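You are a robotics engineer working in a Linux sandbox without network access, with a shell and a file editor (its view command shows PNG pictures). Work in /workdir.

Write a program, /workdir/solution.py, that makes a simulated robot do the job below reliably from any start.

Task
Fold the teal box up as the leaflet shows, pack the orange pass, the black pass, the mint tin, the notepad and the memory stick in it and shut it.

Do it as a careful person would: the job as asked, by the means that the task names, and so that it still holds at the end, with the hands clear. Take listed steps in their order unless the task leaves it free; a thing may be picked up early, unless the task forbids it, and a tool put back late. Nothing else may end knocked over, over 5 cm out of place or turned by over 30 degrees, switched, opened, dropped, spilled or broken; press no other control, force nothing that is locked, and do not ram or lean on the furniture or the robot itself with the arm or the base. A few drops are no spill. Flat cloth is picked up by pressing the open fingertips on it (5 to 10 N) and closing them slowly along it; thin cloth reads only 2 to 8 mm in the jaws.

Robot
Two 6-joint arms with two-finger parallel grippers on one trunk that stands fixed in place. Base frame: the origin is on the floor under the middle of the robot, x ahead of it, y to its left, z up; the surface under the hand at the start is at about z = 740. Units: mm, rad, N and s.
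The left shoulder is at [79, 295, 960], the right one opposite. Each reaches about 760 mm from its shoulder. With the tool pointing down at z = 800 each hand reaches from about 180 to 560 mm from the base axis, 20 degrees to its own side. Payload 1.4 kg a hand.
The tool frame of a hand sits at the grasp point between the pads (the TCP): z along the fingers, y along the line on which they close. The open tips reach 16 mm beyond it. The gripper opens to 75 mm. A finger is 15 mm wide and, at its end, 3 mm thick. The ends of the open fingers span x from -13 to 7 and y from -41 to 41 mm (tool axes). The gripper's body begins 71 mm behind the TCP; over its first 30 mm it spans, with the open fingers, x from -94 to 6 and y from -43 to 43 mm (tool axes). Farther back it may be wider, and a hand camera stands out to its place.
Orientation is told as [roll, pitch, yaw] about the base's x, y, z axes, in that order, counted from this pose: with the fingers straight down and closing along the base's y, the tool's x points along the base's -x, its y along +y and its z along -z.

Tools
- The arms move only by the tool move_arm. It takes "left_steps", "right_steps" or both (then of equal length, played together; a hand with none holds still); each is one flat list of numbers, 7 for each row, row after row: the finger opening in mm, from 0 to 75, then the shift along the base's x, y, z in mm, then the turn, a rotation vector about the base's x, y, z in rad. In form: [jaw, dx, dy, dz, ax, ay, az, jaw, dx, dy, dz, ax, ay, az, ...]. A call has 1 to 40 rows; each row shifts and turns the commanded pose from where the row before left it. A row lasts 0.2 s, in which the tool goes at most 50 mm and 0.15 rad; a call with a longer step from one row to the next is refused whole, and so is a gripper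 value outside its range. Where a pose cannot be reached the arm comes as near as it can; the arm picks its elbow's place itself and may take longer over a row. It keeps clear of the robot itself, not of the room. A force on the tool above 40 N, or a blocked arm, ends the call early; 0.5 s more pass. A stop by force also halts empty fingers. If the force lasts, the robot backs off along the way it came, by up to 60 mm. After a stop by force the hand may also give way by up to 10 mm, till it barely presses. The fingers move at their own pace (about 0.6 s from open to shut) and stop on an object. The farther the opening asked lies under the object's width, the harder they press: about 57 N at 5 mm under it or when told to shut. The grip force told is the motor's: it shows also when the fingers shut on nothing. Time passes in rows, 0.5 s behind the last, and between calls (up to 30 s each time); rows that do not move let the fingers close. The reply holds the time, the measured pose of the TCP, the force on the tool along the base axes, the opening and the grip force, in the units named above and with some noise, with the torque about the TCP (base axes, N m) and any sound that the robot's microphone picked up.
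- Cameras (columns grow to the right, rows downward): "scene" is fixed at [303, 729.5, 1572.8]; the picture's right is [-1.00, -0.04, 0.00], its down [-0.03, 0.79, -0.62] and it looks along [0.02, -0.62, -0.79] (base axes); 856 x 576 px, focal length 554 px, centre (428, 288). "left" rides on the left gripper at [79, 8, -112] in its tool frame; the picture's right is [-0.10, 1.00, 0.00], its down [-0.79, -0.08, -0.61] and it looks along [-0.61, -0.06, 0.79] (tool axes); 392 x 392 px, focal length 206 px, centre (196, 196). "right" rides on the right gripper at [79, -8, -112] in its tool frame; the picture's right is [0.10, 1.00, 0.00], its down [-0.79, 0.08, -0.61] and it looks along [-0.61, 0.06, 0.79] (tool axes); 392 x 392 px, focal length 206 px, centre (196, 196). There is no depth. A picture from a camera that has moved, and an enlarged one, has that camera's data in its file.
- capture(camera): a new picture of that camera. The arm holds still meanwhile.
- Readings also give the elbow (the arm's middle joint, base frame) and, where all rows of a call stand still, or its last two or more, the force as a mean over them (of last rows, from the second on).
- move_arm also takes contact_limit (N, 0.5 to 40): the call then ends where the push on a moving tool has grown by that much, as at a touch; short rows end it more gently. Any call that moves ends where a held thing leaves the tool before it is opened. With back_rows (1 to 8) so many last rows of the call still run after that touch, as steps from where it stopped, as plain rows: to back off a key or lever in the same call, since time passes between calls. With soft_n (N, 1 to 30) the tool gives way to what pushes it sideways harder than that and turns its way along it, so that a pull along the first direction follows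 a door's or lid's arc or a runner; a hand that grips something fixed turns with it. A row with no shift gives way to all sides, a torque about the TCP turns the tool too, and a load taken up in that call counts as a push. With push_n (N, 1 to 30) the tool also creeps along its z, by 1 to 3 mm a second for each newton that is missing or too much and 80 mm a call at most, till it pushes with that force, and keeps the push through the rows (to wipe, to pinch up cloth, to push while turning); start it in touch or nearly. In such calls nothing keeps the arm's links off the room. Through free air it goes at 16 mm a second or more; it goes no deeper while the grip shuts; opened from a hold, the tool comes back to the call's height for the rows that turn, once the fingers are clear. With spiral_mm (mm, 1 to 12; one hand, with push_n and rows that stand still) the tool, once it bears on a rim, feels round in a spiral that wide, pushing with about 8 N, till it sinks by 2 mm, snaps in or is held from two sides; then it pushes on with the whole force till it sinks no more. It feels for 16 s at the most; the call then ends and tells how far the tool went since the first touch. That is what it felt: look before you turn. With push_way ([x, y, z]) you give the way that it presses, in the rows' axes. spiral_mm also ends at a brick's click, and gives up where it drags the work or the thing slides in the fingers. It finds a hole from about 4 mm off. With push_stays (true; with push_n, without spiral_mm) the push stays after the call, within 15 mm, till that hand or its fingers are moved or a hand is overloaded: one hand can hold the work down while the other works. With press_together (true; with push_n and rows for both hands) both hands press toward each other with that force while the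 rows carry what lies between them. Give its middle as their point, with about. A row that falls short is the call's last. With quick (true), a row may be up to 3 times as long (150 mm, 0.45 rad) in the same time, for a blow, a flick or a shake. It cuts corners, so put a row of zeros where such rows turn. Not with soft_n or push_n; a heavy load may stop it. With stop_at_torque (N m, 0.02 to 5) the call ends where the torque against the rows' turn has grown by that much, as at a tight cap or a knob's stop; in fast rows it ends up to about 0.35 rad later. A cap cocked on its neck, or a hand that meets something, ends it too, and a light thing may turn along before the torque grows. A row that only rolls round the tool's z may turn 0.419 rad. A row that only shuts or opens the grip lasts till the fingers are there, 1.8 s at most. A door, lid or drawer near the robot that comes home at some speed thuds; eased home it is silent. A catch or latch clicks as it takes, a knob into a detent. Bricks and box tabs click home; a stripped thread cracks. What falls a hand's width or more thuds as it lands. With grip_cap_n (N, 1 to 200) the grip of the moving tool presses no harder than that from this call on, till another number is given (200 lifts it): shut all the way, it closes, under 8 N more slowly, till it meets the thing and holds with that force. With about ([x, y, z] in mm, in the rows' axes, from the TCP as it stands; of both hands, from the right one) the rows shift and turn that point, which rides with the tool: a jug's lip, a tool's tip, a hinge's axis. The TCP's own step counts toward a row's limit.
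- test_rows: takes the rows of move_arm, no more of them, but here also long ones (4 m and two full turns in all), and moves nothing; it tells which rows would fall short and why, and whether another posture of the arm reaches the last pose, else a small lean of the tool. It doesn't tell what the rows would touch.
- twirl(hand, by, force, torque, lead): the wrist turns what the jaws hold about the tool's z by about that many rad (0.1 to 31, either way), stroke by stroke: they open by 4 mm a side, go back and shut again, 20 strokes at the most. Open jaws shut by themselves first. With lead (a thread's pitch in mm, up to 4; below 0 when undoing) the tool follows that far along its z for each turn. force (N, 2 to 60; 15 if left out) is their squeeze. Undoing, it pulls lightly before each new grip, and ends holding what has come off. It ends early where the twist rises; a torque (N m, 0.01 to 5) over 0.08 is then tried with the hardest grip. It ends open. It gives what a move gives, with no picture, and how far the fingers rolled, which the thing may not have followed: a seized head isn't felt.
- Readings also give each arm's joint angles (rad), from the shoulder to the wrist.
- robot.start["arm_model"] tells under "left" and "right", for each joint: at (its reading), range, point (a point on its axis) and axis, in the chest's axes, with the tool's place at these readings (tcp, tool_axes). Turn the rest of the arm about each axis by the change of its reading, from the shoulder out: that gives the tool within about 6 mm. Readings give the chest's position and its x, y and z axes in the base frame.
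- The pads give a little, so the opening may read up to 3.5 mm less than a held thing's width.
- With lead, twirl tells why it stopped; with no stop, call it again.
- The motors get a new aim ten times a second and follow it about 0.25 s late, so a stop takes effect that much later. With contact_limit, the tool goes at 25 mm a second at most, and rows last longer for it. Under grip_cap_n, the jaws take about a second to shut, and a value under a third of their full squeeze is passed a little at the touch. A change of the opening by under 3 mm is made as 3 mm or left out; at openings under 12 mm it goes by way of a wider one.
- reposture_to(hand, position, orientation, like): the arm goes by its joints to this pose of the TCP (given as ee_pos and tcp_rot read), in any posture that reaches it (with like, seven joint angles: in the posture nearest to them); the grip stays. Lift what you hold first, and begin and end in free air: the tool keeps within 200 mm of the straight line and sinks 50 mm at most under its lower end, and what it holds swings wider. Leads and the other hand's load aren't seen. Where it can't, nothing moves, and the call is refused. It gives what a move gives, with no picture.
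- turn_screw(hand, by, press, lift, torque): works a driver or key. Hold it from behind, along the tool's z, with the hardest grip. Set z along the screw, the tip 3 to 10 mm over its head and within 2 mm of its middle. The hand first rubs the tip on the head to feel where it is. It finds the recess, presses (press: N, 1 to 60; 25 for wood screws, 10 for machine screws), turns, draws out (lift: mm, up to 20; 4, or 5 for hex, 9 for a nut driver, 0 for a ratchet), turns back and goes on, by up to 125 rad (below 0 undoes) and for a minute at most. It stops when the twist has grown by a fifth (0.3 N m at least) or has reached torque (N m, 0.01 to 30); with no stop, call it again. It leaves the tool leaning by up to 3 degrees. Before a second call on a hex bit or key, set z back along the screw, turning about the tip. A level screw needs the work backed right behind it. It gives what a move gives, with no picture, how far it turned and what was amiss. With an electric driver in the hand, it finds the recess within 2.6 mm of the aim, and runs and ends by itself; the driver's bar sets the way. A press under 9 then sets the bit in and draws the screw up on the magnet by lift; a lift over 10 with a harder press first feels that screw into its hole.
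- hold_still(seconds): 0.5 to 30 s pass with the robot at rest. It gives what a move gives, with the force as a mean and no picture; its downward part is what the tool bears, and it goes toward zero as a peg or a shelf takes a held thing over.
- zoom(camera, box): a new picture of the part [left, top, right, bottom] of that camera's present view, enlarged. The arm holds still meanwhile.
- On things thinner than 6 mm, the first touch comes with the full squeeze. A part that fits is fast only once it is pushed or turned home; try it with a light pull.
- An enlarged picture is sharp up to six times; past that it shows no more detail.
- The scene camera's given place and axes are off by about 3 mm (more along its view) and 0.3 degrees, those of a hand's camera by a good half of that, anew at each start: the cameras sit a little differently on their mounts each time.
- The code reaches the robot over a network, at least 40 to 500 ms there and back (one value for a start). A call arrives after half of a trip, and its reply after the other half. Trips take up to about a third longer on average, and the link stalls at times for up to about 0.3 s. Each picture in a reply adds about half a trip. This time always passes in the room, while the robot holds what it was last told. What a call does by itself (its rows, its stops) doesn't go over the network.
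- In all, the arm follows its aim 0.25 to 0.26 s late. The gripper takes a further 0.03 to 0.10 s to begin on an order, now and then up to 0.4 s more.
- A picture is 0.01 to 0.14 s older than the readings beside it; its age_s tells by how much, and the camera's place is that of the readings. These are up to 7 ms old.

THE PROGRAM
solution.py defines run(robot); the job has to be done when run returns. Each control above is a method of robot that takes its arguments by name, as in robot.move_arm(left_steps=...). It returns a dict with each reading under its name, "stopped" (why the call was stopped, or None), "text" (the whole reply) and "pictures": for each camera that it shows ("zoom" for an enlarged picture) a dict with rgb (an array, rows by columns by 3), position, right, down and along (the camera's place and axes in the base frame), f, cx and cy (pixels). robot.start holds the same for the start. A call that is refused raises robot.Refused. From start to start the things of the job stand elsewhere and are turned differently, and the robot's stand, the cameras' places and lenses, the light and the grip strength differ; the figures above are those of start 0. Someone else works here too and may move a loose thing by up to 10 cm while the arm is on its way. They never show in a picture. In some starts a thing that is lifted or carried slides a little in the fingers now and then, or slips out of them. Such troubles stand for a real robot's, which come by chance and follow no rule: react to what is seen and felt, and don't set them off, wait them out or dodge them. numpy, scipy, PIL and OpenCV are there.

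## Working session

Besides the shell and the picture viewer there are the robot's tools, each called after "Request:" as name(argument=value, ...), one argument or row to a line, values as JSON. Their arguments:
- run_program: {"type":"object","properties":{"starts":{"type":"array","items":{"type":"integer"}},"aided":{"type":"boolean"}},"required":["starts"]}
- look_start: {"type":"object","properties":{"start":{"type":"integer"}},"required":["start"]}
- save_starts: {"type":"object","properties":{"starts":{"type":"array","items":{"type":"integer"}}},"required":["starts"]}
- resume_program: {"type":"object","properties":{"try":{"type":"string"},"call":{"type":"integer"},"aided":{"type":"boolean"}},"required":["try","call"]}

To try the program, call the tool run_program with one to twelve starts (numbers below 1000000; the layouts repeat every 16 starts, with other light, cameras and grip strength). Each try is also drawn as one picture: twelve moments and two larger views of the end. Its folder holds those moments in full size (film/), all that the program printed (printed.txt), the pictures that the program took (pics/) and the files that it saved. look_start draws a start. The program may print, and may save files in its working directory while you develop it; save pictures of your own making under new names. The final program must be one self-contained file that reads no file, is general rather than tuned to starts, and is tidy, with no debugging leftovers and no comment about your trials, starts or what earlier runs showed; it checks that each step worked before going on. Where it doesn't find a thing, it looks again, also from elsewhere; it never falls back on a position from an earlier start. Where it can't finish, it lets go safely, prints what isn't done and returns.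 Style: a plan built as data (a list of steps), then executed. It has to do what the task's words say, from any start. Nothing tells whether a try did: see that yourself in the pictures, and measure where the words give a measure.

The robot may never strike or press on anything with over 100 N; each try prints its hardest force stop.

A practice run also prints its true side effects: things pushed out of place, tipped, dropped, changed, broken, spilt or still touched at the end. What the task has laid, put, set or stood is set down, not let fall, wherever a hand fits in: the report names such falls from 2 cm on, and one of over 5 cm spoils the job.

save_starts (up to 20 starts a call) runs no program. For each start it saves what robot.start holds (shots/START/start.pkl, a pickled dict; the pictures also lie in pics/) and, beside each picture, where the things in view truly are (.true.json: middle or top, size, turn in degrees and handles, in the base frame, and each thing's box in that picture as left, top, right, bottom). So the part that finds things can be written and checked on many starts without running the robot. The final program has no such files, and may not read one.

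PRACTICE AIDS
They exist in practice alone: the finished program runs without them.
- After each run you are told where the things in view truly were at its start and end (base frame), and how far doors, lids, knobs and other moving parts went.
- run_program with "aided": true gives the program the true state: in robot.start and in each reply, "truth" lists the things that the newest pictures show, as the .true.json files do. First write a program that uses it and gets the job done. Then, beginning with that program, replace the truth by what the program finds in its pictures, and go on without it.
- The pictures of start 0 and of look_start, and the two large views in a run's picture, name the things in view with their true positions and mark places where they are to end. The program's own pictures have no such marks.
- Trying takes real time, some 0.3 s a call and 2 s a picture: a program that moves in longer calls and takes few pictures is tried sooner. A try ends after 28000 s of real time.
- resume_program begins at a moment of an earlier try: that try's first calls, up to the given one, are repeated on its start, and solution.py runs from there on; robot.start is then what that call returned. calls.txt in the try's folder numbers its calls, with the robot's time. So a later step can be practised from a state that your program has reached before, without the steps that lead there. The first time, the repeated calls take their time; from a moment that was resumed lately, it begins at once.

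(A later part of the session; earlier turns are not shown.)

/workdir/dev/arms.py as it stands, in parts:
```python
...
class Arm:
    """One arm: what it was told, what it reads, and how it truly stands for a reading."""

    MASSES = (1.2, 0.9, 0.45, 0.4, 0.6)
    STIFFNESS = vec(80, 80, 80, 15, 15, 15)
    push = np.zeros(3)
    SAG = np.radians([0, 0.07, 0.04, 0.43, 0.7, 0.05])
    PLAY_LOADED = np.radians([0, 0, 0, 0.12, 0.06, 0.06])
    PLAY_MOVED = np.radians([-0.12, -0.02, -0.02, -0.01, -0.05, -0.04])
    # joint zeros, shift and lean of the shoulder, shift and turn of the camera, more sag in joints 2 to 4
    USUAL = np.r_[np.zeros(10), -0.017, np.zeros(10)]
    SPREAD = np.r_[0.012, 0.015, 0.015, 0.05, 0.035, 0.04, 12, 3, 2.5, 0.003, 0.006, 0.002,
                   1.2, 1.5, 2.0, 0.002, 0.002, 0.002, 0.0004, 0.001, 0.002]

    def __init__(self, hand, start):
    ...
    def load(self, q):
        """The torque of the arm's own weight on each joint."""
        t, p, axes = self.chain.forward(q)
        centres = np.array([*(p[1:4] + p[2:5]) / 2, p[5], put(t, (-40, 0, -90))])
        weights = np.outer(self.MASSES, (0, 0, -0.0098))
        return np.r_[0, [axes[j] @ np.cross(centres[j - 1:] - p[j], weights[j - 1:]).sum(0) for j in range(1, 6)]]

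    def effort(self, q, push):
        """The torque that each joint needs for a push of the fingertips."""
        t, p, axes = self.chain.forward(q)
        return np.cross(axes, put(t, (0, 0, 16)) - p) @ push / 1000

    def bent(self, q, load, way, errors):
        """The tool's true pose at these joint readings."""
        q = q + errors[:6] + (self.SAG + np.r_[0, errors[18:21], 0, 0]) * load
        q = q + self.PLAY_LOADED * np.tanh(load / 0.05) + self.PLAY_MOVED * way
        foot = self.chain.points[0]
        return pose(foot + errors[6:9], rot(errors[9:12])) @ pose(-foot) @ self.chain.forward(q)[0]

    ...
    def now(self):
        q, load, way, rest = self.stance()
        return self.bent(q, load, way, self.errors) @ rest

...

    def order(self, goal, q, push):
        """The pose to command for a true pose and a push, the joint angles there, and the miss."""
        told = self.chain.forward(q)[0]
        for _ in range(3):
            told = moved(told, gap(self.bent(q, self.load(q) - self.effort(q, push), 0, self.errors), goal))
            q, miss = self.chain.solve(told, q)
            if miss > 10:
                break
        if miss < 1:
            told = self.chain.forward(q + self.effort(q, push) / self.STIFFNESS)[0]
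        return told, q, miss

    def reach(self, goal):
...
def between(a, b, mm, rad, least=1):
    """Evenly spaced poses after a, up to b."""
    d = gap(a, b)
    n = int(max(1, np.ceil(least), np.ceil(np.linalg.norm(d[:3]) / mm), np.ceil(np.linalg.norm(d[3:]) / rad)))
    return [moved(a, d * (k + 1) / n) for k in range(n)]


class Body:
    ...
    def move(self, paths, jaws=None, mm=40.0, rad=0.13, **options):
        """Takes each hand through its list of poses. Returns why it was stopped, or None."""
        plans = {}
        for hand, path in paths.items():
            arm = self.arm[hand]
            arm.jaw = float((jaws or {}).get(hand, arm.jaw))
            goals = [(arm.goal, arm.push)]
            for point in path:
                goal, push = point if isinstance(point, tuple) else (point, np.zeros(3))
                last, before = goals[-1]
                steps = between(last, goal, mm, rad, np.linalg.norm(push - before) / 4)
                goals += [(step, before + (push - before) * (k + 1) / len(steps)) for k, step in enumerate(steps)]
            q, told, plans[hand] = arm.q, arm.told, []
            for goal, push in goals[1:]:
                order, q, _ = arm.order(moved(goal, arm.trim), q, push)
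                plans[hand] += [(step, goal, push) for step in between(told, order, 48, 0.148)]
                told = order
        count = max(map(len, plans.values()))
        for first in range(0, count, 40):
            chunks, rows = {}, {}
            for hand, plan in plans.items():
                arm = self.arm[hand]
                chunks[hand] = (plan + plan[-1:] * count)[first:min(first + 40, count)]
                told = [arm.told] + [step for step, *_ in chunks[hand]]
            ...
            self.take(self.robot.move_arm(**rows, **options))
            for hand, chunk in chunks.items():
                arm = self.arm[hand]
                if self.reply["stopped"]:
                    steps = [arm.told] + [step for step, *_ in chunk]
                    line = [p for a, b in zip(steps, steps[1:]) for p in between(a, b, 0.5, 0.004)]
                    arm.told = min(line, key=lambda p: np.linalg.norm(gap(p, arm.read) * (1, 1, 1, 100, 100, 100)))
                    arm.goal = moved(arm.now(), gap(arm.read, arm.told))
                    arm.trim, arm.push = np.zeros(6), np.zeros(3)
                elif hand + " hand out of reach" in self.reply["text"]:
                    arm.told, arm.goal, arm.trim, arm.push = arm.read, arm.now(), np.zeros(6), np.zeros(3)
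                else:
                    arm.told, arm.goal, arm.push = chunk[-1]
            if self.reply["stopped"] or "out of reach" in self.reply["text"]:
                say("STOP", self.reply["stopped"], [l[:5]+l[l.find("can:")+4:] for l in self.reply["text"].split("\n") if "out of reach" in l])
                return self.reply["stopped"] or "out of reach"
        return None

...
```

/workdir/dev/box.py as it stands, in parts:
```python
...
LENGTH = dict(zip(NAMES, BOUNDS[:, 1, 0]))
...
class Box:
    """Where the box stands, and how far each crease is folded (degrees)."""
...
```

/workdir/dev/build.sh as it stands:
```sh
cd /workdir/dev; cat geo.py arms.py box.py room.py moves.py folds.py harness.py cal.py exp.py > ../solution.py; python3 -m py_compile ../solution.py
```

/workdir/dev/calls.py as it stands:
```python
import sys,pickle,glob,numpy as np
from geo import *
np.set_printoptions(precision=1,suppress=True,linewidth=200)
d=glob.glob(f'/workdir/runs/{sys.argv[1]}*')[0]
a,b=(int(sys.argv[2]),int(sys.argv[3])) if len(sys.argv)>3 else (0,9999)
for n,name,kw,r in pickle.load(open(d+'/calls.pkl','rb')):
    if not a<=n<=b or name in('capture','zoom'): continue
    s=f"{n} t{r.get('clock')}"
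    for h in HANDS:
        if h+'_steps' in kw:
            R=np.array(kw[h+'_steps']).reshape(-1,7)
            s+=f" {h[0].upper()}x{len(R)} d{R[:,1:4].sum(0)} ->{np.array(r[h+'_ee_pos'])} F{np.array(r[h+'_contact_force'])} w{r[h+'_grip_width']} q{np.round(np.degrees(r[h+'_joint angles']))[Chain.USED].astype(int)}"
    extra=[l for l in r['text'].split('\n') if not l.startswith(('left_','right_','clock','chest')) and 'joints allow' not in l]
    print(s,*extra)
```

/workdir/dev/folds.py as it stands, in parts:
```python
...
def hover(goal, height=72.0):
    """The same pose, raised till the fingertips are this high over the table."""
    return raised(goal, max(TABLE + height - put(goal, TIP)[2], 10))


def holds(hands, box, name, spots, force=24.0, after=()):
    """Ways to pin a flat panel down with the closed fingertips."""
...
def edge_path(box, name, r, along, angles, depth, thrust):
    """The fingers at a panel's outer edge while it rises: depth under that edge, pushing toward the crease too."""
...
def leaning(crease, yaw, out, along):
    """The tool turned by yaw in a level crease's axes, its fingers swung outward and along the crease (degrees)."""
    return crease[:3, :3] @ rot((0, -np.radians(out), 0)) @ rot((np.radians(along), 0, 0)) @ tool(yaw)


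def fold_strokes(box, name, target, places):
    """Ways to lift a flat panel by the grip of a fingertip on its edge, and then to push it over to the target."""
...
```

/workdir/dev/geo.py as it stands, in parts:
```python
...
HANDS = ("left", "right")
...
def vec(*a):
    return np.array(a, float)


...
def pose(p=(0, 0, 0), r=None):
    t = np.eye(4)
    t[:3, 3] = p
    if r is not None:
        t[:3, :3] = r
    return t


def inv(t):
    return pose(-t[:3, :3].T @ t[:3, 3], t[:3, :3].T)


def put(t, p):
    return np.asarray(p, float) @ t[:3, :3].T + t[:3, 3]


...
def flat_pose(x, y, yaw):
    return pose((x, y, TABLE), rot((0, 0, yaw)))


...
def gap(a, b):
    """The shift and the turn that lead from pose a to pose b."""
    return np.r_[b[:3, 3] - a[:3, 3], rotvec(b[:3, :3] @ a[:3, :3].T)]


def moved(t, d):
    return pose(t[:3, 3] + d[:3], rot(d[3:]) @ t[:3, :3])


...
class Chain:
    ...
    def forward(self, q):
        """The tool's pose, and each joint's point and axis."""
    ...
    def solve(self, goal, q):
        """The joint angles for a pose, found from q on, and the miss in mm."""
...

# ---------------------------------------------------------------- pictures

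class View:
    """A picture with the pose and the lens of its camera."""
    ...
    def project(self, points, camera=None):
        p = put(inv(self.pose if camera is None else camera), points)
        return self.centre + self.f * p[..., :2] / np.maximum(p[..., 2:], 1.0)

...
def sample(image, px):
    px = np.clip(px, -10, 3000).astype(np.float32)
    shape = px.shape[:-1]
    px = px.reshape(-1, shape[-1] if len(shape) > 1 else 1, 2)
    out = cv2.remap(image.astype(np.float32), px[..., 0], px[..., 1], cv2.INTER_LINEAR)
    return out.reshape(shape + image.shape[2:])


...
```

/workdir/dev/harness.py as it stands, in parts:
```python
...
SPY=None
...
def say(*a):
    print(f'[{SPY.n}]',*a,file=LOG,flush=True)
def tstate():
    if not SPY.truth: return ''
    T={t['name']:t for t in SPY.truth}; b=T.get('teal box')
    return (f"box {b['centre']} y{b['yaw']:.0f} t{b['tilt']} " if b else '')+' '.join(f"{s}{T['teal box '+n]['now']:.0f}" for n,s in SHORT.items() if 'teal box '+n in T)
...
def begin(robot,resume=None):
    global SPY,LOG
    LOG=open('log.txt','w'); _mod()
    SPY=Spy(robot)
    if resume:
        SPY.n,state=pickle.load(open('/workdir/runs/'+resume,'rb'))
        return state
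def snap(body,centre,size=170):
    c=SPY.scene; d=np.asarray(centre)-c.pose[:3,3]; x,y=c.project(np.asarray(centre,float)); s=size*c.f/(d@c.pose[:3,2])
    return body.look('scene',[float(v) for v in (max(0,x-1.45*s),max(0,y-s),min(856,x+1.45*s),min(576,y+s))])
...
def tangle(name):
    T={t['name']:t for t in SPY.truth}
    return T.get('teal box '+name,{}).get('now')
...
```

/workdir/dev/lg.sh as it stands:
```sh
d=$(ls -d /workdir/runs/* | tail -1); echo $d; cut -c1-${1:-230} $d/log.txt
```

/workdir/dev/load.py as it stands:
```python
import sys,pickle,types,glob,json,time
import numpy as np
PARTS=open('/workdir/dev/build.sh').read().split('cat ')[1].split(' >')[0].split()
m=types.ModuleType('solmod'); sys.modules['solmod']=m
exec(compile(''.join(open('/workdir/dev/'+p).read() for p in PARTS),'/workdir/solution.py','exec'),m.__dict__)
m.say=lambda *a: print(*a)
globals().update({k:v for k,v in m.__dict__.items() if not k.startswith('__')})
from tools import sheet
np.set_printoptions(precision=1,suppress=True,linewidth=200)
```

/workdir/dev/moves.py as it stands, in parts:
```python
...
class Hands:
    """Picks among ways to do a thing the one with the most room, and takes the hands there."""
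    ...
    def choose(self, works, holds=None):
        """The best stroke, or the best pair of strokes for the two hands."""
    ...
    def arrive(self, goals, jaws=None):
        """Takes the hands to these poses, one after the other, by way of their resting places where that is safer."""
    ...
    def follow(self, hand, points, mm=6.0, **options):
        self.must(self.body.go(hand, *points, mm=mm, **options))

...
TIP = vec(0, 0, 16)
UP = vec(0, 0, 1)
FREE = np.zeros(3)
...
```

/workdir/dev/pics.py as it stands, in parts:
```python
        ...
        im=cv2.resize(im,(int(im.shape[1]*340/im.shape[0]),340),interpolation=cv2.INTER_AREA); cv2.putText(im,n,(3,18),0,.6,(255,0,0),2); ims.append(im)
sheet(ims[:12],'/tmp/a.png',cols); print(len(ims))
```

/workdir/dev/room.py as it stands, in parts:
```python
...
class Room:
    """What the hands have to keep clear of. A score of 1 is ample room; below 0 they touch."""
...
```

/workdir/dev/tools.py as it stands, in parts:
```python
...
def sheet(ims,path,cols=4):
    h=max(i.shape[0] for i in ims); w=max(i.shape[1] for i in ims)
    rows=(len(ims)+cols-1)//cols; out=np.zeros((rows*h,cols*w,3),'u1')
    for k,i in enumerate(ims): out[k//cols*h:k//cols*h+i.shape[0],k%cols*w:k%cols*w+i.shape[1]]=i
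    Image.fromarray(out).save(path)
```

```bash
cd /workdir/dev; python3 - <<'E'
s=open('arms.py').read()
s=s.replace('''    push = np.zeros(3)
''','''    FRICTION = np.radians([0.17, 0.42, 0.42, 0.27, 0.25, 0.28])
    push = np.zeros(3)
    aim = None
''')
s=s.replace('''    def order(self, goal, q, push):
        """The pose to command for a true pose and a push, the joint angles there, and the miss."""
        told = self.chain.forward(q)[0]
        for _ in range(3):
            told = moved(told, gap(self.bent(q, self.load(q) - self.effort(q, push), 0, self.errors), goal))
            q, miss = self.chain.solve(told, q)
            if miss > 10:
                break
        if miss < 1:
            told = self.chain.forward(q + self.effort(q, push) / self.STIFFNESS)[0]
        return told, q, miss
''','''    def order(self, goal, push, aim):
        """The pose to command for a true pose and a push. An aim is the joint angles meant and the way they last went."""
        q, way = aim
        told = self.chain.forward(q)[0]
        for _ in range(3):
            told = moved(told, gap(self.bent(q, self.load(q) - self.effort(q, push), way, self.errors), goal))
            q, miss = self.chain.solve(told, q)
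            if miss > 10:
                break
        way = np.clip(way + (q - aim[0]) / 0.002, -1, 1)
        if miss < 1:
            told = self.chain.forward(q + self.effort(q, push) / self.STIFFNESS + self.FRICTION * way)[0]
        return told, (q, way)
''')
s=s.replace('''            q, told, plans[hand] = arm.q, arm.told, []
            for goal, push in goals[1:]:
                order, q, _ = arm.order(moved(goal, arm.trim), q, push)
''','''            arm.aim, told, plans[hand] = arm.aim or (arm.q, arm.way), arm.told, []
            for goal, push in goals[1:]:
                order, arm.aim = arm.order(moved(goal, arm.trim), push, arm.aim)
''')
s=s.replace('''                    arm.trim, arm.push = np.zeros(6), np.zeros(3)
''','''                    arm.trim, arm.push, arm.aim = np.zeros(6), np.zeros(3), None
''')
s=s.replace('''arm.told, arm.goal, arm.trim, arm.push = arm.read, arm.now(), np.zeros(6), np.zeros(3)''','''arm.told, arm.goal, arm.trim, arm.push, arm.aim = arm.read, arm.now(), np.zeros(6), np.zeros(3), None''')
open('arms.py','w').write(s)
E
cat > exp.py <<'E'

def main(robot):
    body,frame,v=begin(robot,'007_start0/ck_cal.pkl'); SPY.scene=v; body.robot=SPY
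    hands=Hands(body,Room(Box(frame))); hands.room.far=590
    name='right side'; box=hands.room.box
    snap(body,put(box.poses[name],(25,0,0)),100)
    W=[s for s in fold_strokes(box,name,110,(0,)) if s.hand=='right']
    edge = put(inv(box.poses['floor']) @ box.creases[name], (LENGTH[name], 0, 0))
    work,hold=hands.choose(W,holds(hands,box,'floor',[(-40,40,0)]))
    hands.arrive({s.hand: s.poses[0] for s in (hold, work)}, dict.fromkeys(HANDS, 0))
    hands.follow(hold.hand, hold.points[1:3])
    a=body.arm['right']; tip=lambda: put(inv(frame)@a.now(),TIP)
    for yaw,out,lean,angs in ((-90,0,0,(0,6,12)),(-90,0,15,(0,6,12)),(-90,8,15,(0,6,12)),(-90,4,10,(0,6,12,20,28,36,44))):
        r=leaning(box.creases[name],yaw,out,lean)
        pts,_=edge_path(box,name,r,0,angs,3,lambda an,f:12)
        first=pts[0][0]; away = lambda goal, mm, up=0: pose(box.creases[name][:3, 0] * mm + UP * up) @ goal
        hands.arrive({'right':hover(away(first,9))})
        hands.follow('right',[away(first,9,8),(away(first,9,0),-4*UP)],mm=15); s=f'{yaw} {out} {lean} down {tip()} {a.force}'
        hands.follow('right',[(first,pts[0][1]-3*UP)],mm=3); s+=f' in {tip()} {a.force}'
        for p in pts[1:]:
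            hands.follow('right',[p],mm=2); s+=f' | {tip()[::2]} {(put(a.goal,TIP)-put(a.now(),TIP))[::2]} {a.force[::2]} {tangle(name)}'
        say(s)
        hands.follow('right',[away(pts[-1][0],9,0),hover(away(first,9))],mm=10); say(tstate())
E
sh build.sh
```

```text
(no output)
```

Request:
resume_program(
  try="runs/007_start0",
  call=40,
  aided=true,
)

```text
start 0: the program ran to its end; ended at 69 s after 6 calls; force stops 1, the hardest at 40 N; side effects: welcome is still touched; picture: runs/019_start0/film.png
truly, at the start (base frame, mm): teal box middle [365.0, -128.0, 741.0], turned -2.0 degrees; orange pass middle [271.0, -389.0, 748.0], turned -129.0 degrees; teal box inside top [365.0, -126.0, 743.0], turned -2.0 degrees; black pass middle [449.0, -418.0, 748.0], turned 164.0 degrees; mint tin middle [298.0, 353.0, 749.0], turned -4.0 degrees; notepad middle [403.0, 476.0, 749.0], turned -64.0 degrees; memory stick middle [384.0, 349.0, 749.0], turned 103.0 degrees; teal box lid flap middle [379.0, 212.0, 741.0], turned to 0.0 degrees (shut 90.0, open 0.0); teal box lid middle [374.0, 104.0, 741.0], turned to 0.0 degrees (shut 90.0, open 0.0); teal box right lid wing middle [497.0, 102.0, 741.0], turned to 0.0 degrees (shut 90.0, open 0.0); teal box left lid wing middle [252.0, 112.0, 741.0], turned to 0.0 degrees (shut 90.0, open 0.0); teal box left side middle [232.0, -122.0, 741.0], turned to 0.0 degrees (shut 90.0, open 0.0); teal box left back ear middle [237.0, -5.0, 741.0], turned to 0.0 degrees (shut 90.0, open 0.0); teal box back wall middle [370.0, -9.0, 741.0], turned to -0.0 degrees (shut 90.0, open 0.0); teal box left front ear middle [227.0, -239.0, 741.0], turned to -0.0 degrees (shut 90.0, open 0.0); teal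 box right back ear middle [502.0, -16.0, 741.0], turned to 0.0 degrees (shut 90.0, open 0.0)
truly, at the end (base frame, mm): teal box middle [365.0, -128.0, 741.0], turned -2.0 degrees; orange pass middle [271.0, -389.0, 748.0], turned -129.0 degrees; teal box inside top [365.0, -126.0, 743.0], turned -2.0 degrees; black pass middle [449.0, -418.0, 748.0], turned 164.0 degrees; mint tin middle [298.0, 353.0, 749.0], turned -4.0 degrees; notepad middle [403.0, 476.0, 749.0], turned -64.0 degrees; memory stick middle [384.0, 349.0, 749.0], turned 103.0 degrees; teal box right side middle [498.0, -133.0, 742.0], turned to 0.0 degrees (shut 90.0, open 0.0); teal box back wall middle [370.0, -9.0, 742.0], turned to 0.0 degrees (shut 90.0, open 0.0); teal box left side middle [232.0, -122.0, 742.0], turned to 0.0 degrees (shut 90.0, open 0.0); teal box left back ear middle [237.0, -5.0, 742.0], turned to 0.0 degrees (shut 90.0, open 0.0); teal box right back ear middle [502.0, -16.0, 742.0], turned to 0.0 degrees (shut 90.0, open 0.0); teal box right front ear middle [493.0, -251.0, 742.0], turned to 0.0 degrees (shut 90.0, open 0.0); teal box front wall middle [360.0, -246.0, 742.0], turned to 0.0 degrees (shut 90.0, open 0.0); teal box left front ear middle [227.0, -239.0, 742.0], turned to 0.0 degrees (shut 90.0, open 0.0); teal box lid middle [374.0, 103.0, 741.0], turned to -0.0 degrees (shut 90.0, open 0.0)
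truly, parts that move: teal box lid flap turns from 90 (shut) to 0 (open) degrees: 0 at the start, 0 to 0 on the way, 0 at the end; teal box lid turns from 90 (shut) to 0 (open) degrees: 0 at the start, 0 to 0 on the way, -0 at the end; teal box right lid wing turns from 90 (shut) to 0 (open) degrees: 0 at the start, 0 to 0 on the way, 0 at the end; teal box left lid wing turns from 90 (shut) to 0 (open) degrees: 0 at the start, 0 to 0 on the way, 0 at the end; teal box left side turns from 90 (shut) to 0 (open) degrees: 0 at the start, 0 to 0 on the way, 0 at the end; teal box left back ear turns from 90 (shut) to 0 (open) degrees: 0 at the start, 0 to 0 on the way, 0 at the end; teal box back wall turns from 90 (shut) to 0 (open) degrees: -0 at the start, -0 to -0 on the way, 0 at the end; teal box left front ear turns from 90 (shut) to 0 (open) degrees: -0 at the start, -0 to -0 on the way, 0 at the end
EXC
```

```bash
sh /workdir/dev/lg.sh 700
```

```text
/workdir/runs/019_start0
[41] choose 0.91 right [-90   0  15   0] 0.98 left [-40  40 -90   0   0] 1.00
[41] route 0.22
[44] route 0.14
[46] STOP stopped in row 6 (right hand): the force on the tool passed its limit at 40 N (the readings are from after the stop); the commanded pose is now the measured one []
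Traceback (most recent call last):
  File "solution.py", line 905, in run
    main(robot)
    ~~~~^^^^^^^
  File "solution.py", line 995, in main
    hands.follow('right',[away(first,9,8),(away(first,9,0),-4*UP)],mm=15); s=f'{yaw} {out} {lean} down {tip()} {a.force}'
    ~~~~~~~~~~~~^^^^^^^^^^^^^^^^^^^^^^^^^^^^^^^^^^^^^^^^^^^^^^^^^^^^^^^^^
  File "solution.py", line 724, in follow
    self.must(self.body.go(hand, *points, mm=mm, **options))
    ~~~~~~~~~^^^^^^^^^^^^^^^^^^^^^^^^^^^^^^^^^^^^^^^^^^^^^^^
  File "solution.py", line 721, in must
    raise Trouble(f"the arm was stopped ({stopped})")
solmod.Trouble: the arm was stopped (stopped in row 6 (right hand): the force on the tool passed its limit at 40 N (the readings are from after the stop); the commanded pose is now the measured one)
```

```bash
cd /workdir/dev; python3 calls.py 019 41; ls ../runs/019_start0/film
```

```text
42 t56.8 Lx20 d[  63.6 -565.6 -162.1] ->[325.  -92.2 830.2] F[ 1.8 -2.2 -0.9] w0.0 q[ 61  51  65  63  89 -87]
43 t61.5 Rx20 d[ 272.7  331.4 -171.1] ->[ 532.2 -132.7  826.5] F[-1.4 -1.1  0.2] w0.0 q[10 58 56 66 77 97]
44 t65.5 Lx17 d[ -43.8   50.9 -150. ] ->[316.9 -84.3 756.8] F[-1.   1.3 26.3] w0.0 q[ 61  57  72  53  89 -87]
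45 t66.8 Rx3 d[-2.8 -0.6  2.5] ->[ 531.4 -131.3  826.3] F[5.1 0.9 0.3] w0.0 q[ 16  63  43  78  92 102]
46 t68.7 Rx6 d[-10.   -4.2 -91.2] ->[ 528.8 -131.7  758.4] F[10.7  2.5 -1.5] w0.0 q[ 16  67  51  67  92 102] stops so far: 1, the hardest at 40 N stopped in row 6 (right hand): the force on the tool passed its limit at 40 N (the readings are from after the stop); the commanded pose is now the measured one
00_49s.png
01_49s.png
02_57s.png
03_57s.png
04_57s.png
05_57s.png
06_66s.png
07_66s.png
08_66s.png
09_66s.png
10_69s.png
11_69s.png
```

View /workdir/runs/019_start0/film.png

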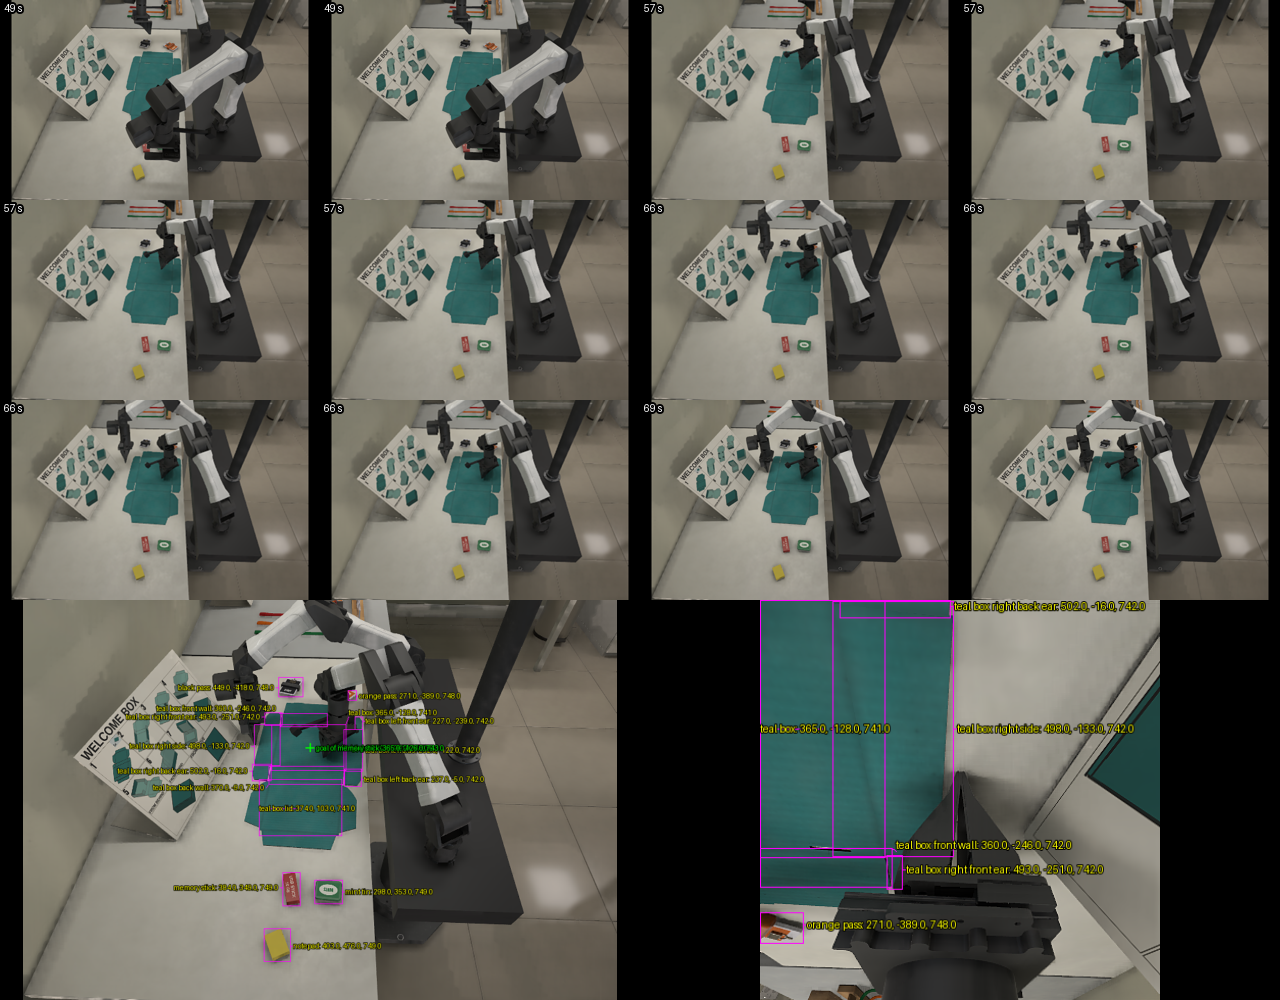

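```bash
cd /workdir/dev; cat > t3.py <<'E'
from load import *
from PIL import Image
ims=[]
for n in range(16):
    st=pickle.load(open(f'/workdir/shots/{n}/start.pkl','rb'))
    v=View(st['pictures']['scene'])
    y,x=np.meshgrid(np.arange(600,-600,-3.),np.arange(1000,100,-3.))
    px=v.project(np.dstack([x,y,np.full_like(x,740)]))
    im=sample(v.rgb,px); im=(255*(im/255.)**.7).astype('u1').copy()
    for X in range(200,1000,100): cv2.line(im,(0,int((1000-X)/3)),(400,int((1000-X)/3)),(255,0,0) if X==600 else (255,200,0),1) if X in(500,600,700,800) else 0
    cv2.line(im,(200,0),(200,300),(0,0,255),1)
    cv2.putText(im,str(n),(3,18),0,.6,(255,0,0),2); ims.append(im)
sheet(ims,'/tmp/a.png',4)
E
python3 t3.py
```

```text
(no output)
```

View /tmp/a.png

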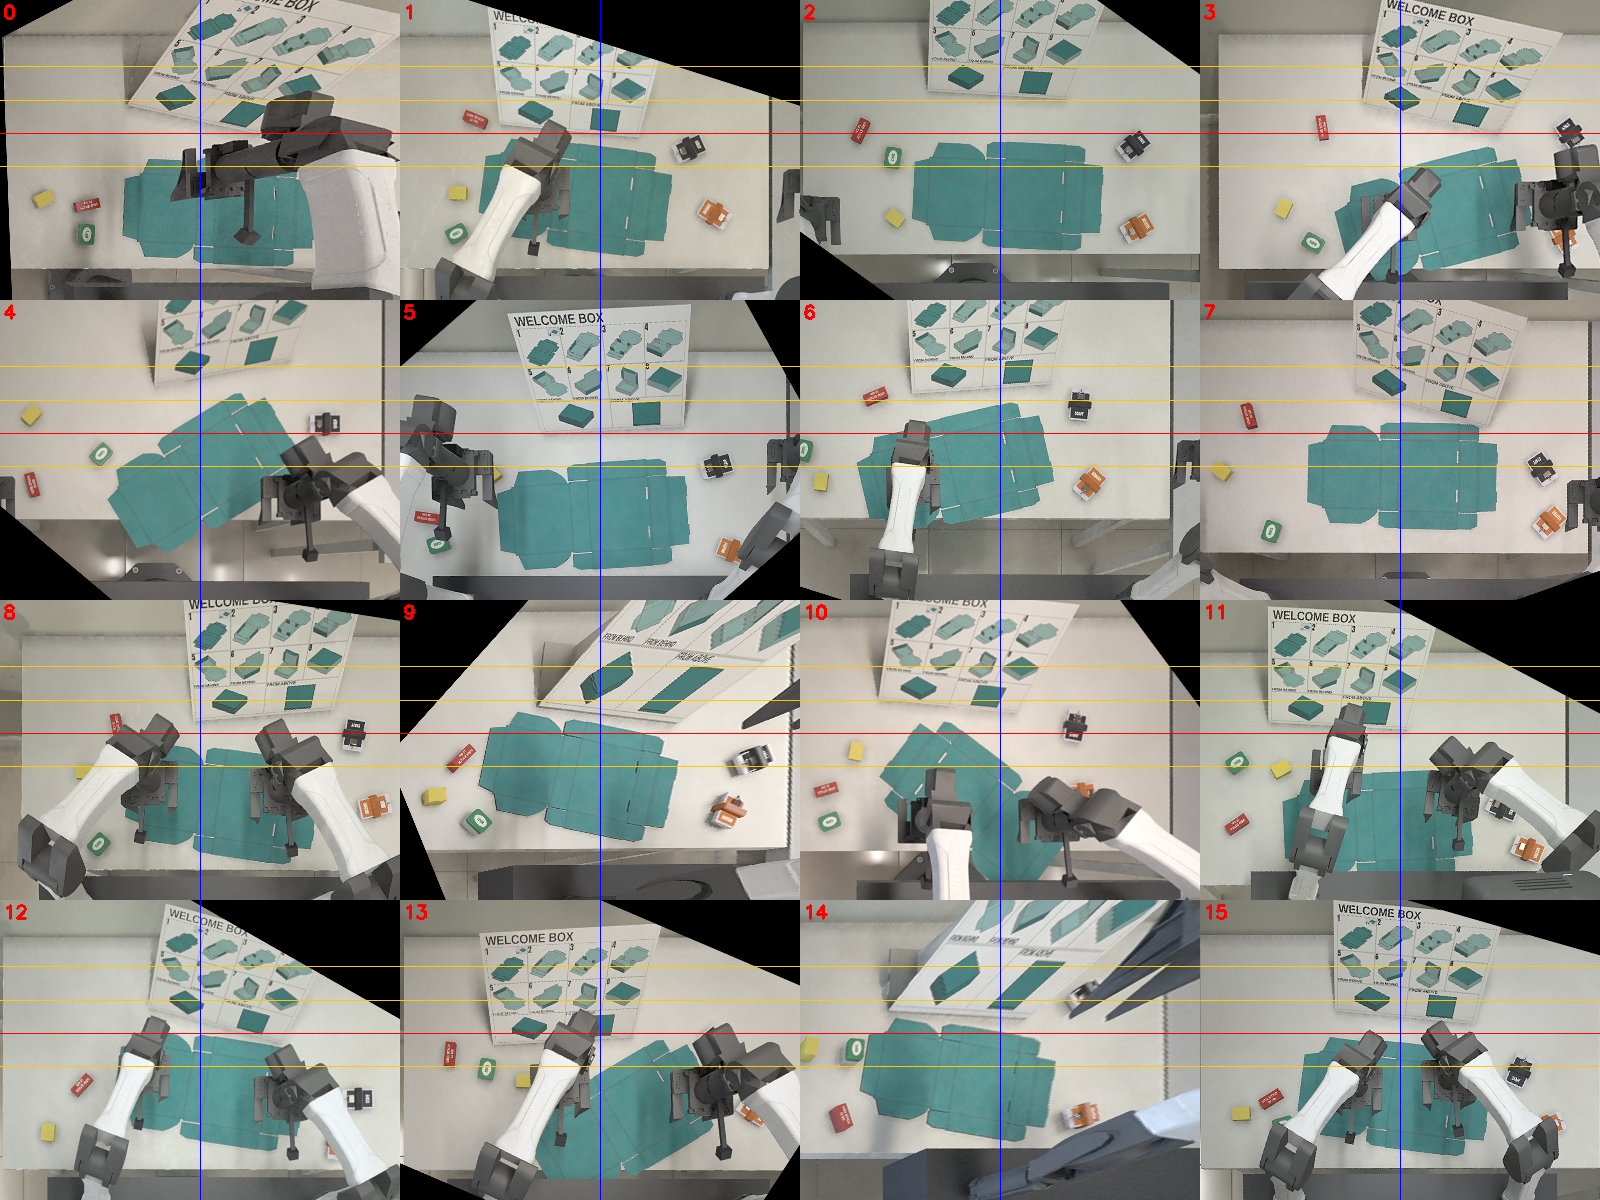

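```bash
cd /workdir/dev; cat > t3.py <<'E'
from load import *
from PIL import Image
st=pickle.load(open(f'/workdir/shots/0/start.pkl','rb'))
v=View(st['pictures']['scene'])
obs=np.array([(222,346),(73,230),(219,71)])
def corners(p):
    x,y,yaw,w,h,lean=p
    f=flat_pose(x,y,yaw); up=vec(np.sin(lean),0,np.cos(lean))*h
    return put(f,np.array([(0,0,0),up,up+(0,-w,0),(0,-w,0)]))
r=least_squares(lambda p:(v.project(corners(p))[:3]-obs).ravel(),[688,219,-.2,420,300,.4]);print(r.x*[1,1,57.3,1,1,57.3],r.cost,corners(r.x))
print([ (t['name'],t.get('centre'),t.get('size')) for t in json.load(open(glob.glob('/workdir/shots/0/pics/*scene*.true.json')[0]))][-12:])
im=Image.open('/workdir/runs/019_start0/film/11_69s.png'); print(im.size)
w,h=im.size; im=np.array(im.convert('RGB').crop((int(w*.05),0,int(w*.6),int(h*.65))).resize((1100,875),Image.LANCZOS)); Image.fromarray((255*(im/255.)**.6).astype('u1')).save('/tmp/a.png')
E
python3 t3.py
```

```text
[685.3 221.1 -12.8 439.4 296.4  32.3] 4.0389678347315804e-27 [[ 685.3  221.1  740. ]
 [ 839.9  185.9  990.4]
 [ 742.2 -242.5  990.4]
 [ 587.6 -207.3  740. ]]Traceback (most recent call last):
  File "/workdir/dev/t3.py", line 11, in <module>
    print([ (t['name'],t.get('centre'),t.get('size')) for t in json.load(open(glob.glob('/workdir/shots/0/pics/*scene*.true.json')[0]))][-12:])
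             ~^^^^^^^^
TypeError: string indices must be integers, not 'str'
```

View /tmp/a.png

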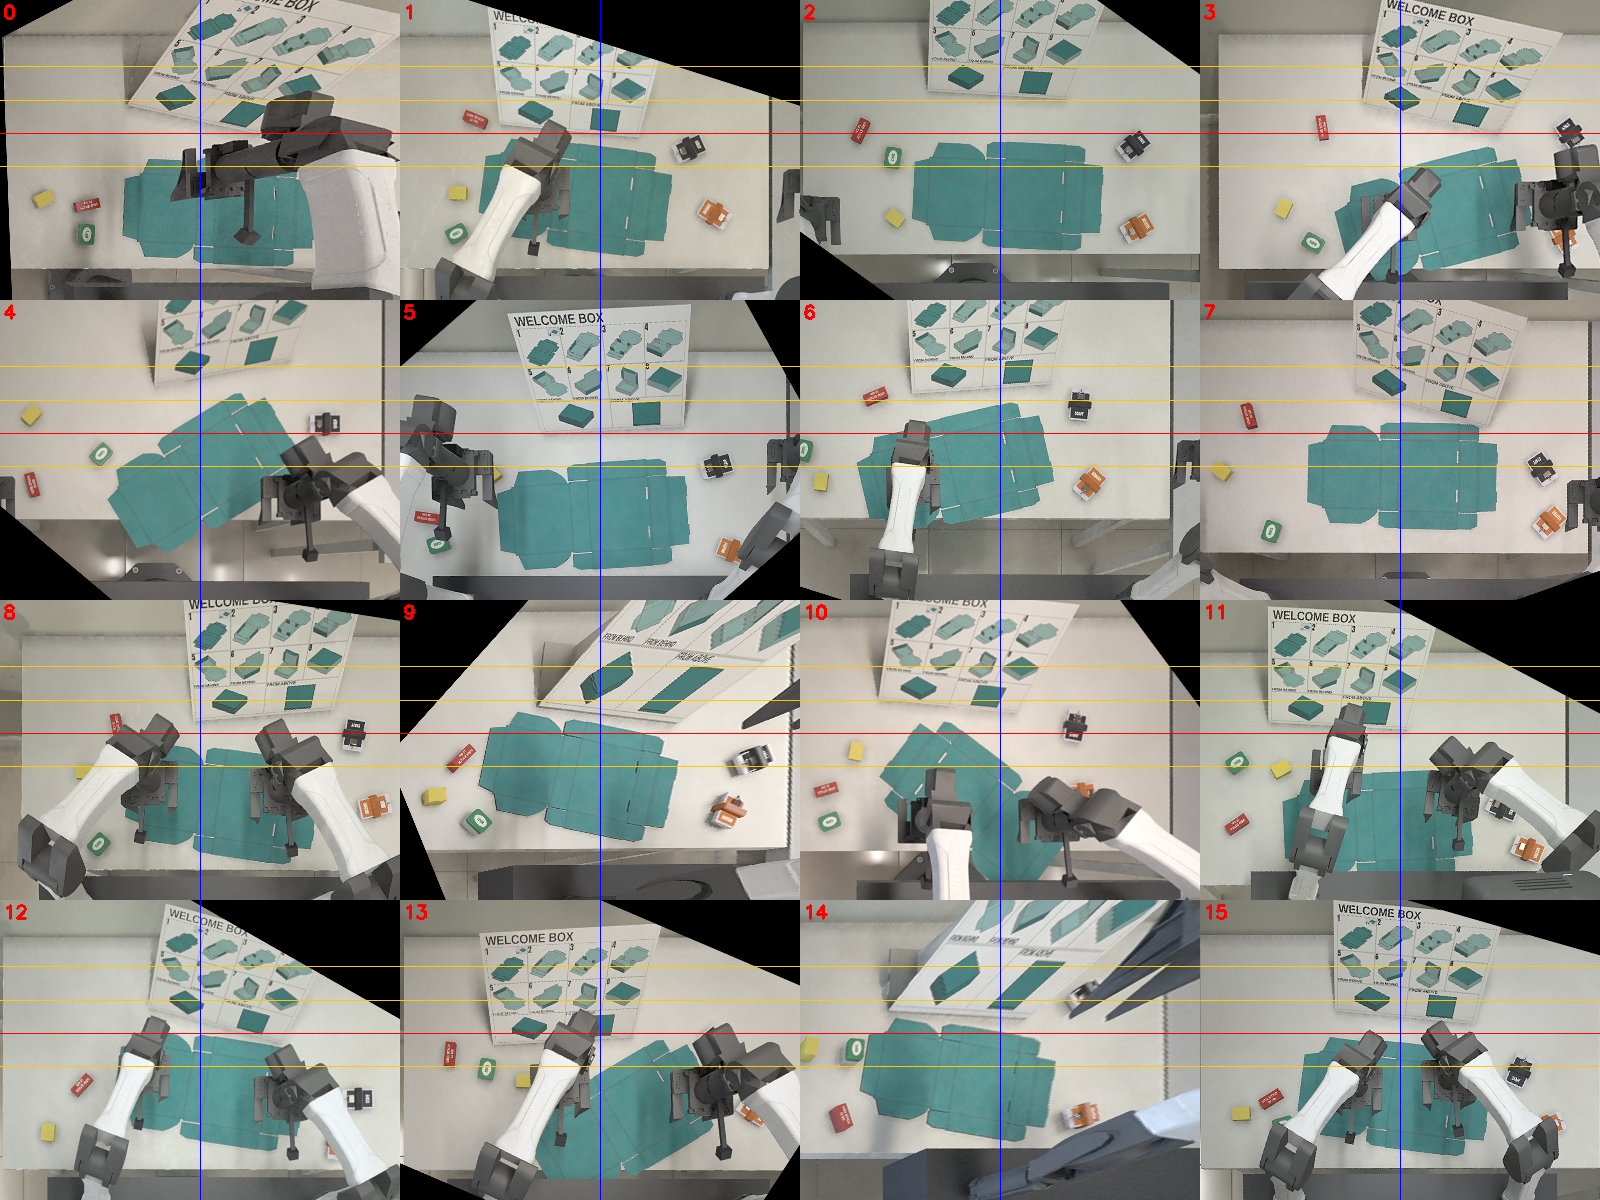

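```bash
cd /workdir/dev
python3 - <<'E'
s=open('arms.py').read()
s=s.replace('''                goal, push = point if isinstance(point, tuple) else (point, np.zeros(3))
                last, before = goals[-1]
                steps = between(last, goal, mm, rad, np.linalg.norm(push - before) / 4)
''','''                goal, push, pace = (*point, mm)[:3] if isinstance(point, tuple) else (point, np.zeros(3), mm)
                last, before = goals[-1]
                steps = between(last, goal, pace, rad, np.linalg.norm(push - before) / min(pace / 2, 4))
''')
open('arms.py','w').write(s)
s=open('exp.py').read()
s=s.replace("[away(first,9,8),(away(first,9,0),-4*UP)]","[away(first,9,9),(away(first,9,0),FREE,3),(away(first,9,0),-4*UP,3)]")
s=s.replace("hold.points[1:3])","hold.points[1:2],mm=15); hands.follow(hold.hand, [(hold.points[2][0],FREE,3),(*hold.points[2],8)])")
open('exp.py','w').write(s)
E
sh build.sh
```

```text
(no output)
```

Request:
resume_program(
  try="runs/007_start0",
  call=40,
  aided=true,
)

```text
start 0: the program ran to its end; ended at 117 s after 33 calls; force stops 0; side effects: welcome is still touched; picture: runs/020_start0/film.png
truly, at the start (base frame, mm): teal box middle [365.0, -128.0, 741.0], turned -2.0 degrees; orange pass middle [271.0, -389.0, 748.0], turned -129.0 degrees; teal box inside top [365.0, -126.0, 743.0], turned -2.0 degrees; black pass middle [449.0, -418.0, 748.0], turned 164.0 degrees; mint tin middle [298.0, 353.0, 749.0], turned -4.0 degrees; notepad middle [403.0, 476.0, 749.0], turned -64.0 degrees; memory stick middle [384.0, 349.0, 749.0], turned 103.0 degrees; teal box lid flap middle [379.0, 212.0, 741.0], turned to 0.0 degrees (shut 90.0, open 0.0); teal box lid middle [374.0, 104.0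, 741.0], turned to 0.0 degrees (shut 90.0, open 0.0); teal box right lid wing middle [497.0, 102.0, 741.0], turned to 0.0 degrees (shut 90.0, open 0.0); teal box left lid wing middle [252.0, 112.0, 741.0], turned to 0.0 degrees (shut 90.0, open 0.0); teal box left side middle [232.0, -122.0, 741.0], turned to 0.0 degrees (shut 90.0, open 0.0); teal box left back ear middle [237.0, -5.0, 741.0], turned to 0.0 degrees (shut 90.0, open 0.0); teal box back wall middle [370.0, -9.0, 741.0], turned to -0.0 degrees (shut 90.0, open 0.0); teal box left front ear middle [227.0, -239.0, 741.0], turned to -0.0 degrees (shut 90.0, open 0.0); teal box right back ear middle [502.0, -16.0, 741.0], turned to 0.0 degrees (shut 90.0, open 0.0)
truly, at the end (base frame, mm): teal box middle [357.0, -129.0, 741.0], turned -4.0 degrees; orange pass middle [271.0, -389.0, 748.0], turned -129.0 degrees; teal box inside top [357.0, -128.0, 743.0], turned -4.0 degrees; black pass middle [449.0, -418.0, 748.0], turned 164.0 degrees; mint tin middle [298.0, 353.0, 749.0], turned -4.0 degrees; notepad middle [403.0, 476.0, 749.0], turned -64.0 degrees; memory stick middle [384.0, 349.0, 749.0], turned 103.0 degrees; teal box back wall middle [366.0, -11.0, 741.0], turned to 0.0 degrees (shut 90.0, open 0.0); teal box right side middle [490.0, -139.0, 741.0], turned to -0.0 degrees (shut 90.0, open 0.0); teal box left side middle [225.0, -119.0, 742.0], turned to 0.0 degrees (shut 90.0, open 0.0); teal box left back ear middle [233.0, -2.0, 742.0], turned to 0.1 degrees (shut 90.0, open 0.0); teal box right back ear middle [499.0, -22.0, 742.0], turned to 0.0 degrees (shut 90.0, open 0.0); teal box right front ear middle [481.0, -256.0, 742.0], turned to 0.0 degrees (shut 90.0, open 0.0); teal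 box front wall middle [349.0, -247.0, 742.0], turned to 0.1 degrees (shut 90.0, open 0.0); teal box left front ear middle [216.0, -237.0, 742.0], turned to 0.0 degrees (shut 90.0, open 0.0); teal box wall top middle [346.0, -277.0, 742.0], turned to -0.0 degrees (shut 90.0, open 0.0)
truly, parts that move: teal box lid flap turns from 90 (shut) to 0 (open) degrees: 0 at the start, 0 to 0 on the way, 0 at the end; teal box lid turns from 90 (shut) to 0 (open) degrees: 0 at the start, 0 to 0 on the way, 0 at the end; teal box right lid wing turns from 90 (shut) to 0 (open) degrees: 0 at the start, 0 to 0 on the way, 0 at the end; teal box left lid wing turns from 90 (shut) to 0 (open) degrees: 0 at the start, 0 to 0 on the way, 0 at the end; teal box left side turns from 90 (shut) to 0 (open) degrees: 0 at the start, 0 to 0 on the way, 0 at the end; teal box left back ear turns from 90 (shut) to 0 (open) degrees: 0 at the start, 0 to 0.1 on the way, 0.1 at the end; teal box back wall turns from 90 (shut) to 0 (open) degrees: -0 at the start, -0 to -0 on the way, 0 at the end; teal box left front ear turns from 90 (shut) to 0 (open) degrees: -0 at the start, -0 to -0 on the way, 0 at the end
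```

```bash
sh /workdir/dev/lg.sh 700
```

```text
/workdir/runs/020_start0
[41] choose 0.91 right [-90   0  15   0] 0.98 left [-40  40 -90   0   0] 1.00
[41] route 0.22
[45] route 0.14
[50] -90 0 0 down [170.4   1.1   4.4] [-2.  -0.8  5.5] in [162.    3.5   4. ] [12.   0.   5.3] | [161.8   3.5] [0.3 1.9] [0.7 0.6] 0.6 | [161.9   5. ] [-0.8  5.9] [10.  -1.1] 1.6
[51] box [364.0, -128.0, 741.0] y-2 t0 Ls0 Rs1 Lf-0 Rf0 Lb0 Rb0 F-0 T-0 B0
[51] route 0.14
[56] -90 0 15 down [169.6   3.1   4.3] [ 2.1 -0.8  6.2] in [162.3   5.2   4.2] [11.1 -1.8  4.7] | [162.3   3.4] [-0.3  3.6] [7.1 1.2] 1.2 | [162.3   5.9] [-1.1  6.5] [11.9 -0.9] 3.7
[57] box [364.0, -128.0, 741.0] y-2 t0 Ls0 Rs1 Lf-0 Rf0 Lb0 Rb0 F-0 T-0 B0
[62] -90 8 15 down [169.7   1.4   2.3] [-0.5 -1.4  5.7] in [163.7   3.    4. ] [10.5 -1.6  5.6] | [163.9   3.5] [-1.4  3.9] [13.1  0.4] 1.0 | [163.6   6.3] [-2.1  6.5] [11.6 -1.8] 4.3
[63] box [364.0, -128.0, 741.0] y-3 t0 Ls0 Rs1 Lf0 Rf0 Lb0 Rb0 F0 T-0 B0
[72] -90 4 10 down [170.7   0.9   2.2] [1.1 0.  5.1] in [163.7   3.2   3.3] [11.7 -2.   4.7] | [163.7   2.5] [-1.6  4.2] [ 9.2 -0.3] 1.1 | [163.2   4.1] [-2.  8.] [11.5 -0.9] 2.9 | [162.8   8.4] [-3.6 10.7] [14.6 -1.9] 6.5 | [160.5  10. ] [-4.1 15.7] [11.6 -0.6] 8.2 | [157.7  12.7] [-5.  19.1] [15.3 -1.6] 10.3 | [155.9  13.4] [-7.8 23.9] [12.2 -2.3] 10.8
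[73] box [357.0, -129.0, 741.0] y-4 t0 Ls0 Rs-0 Lf0 Rf0 Lb0 Rb0 F0 T-0 B0
```

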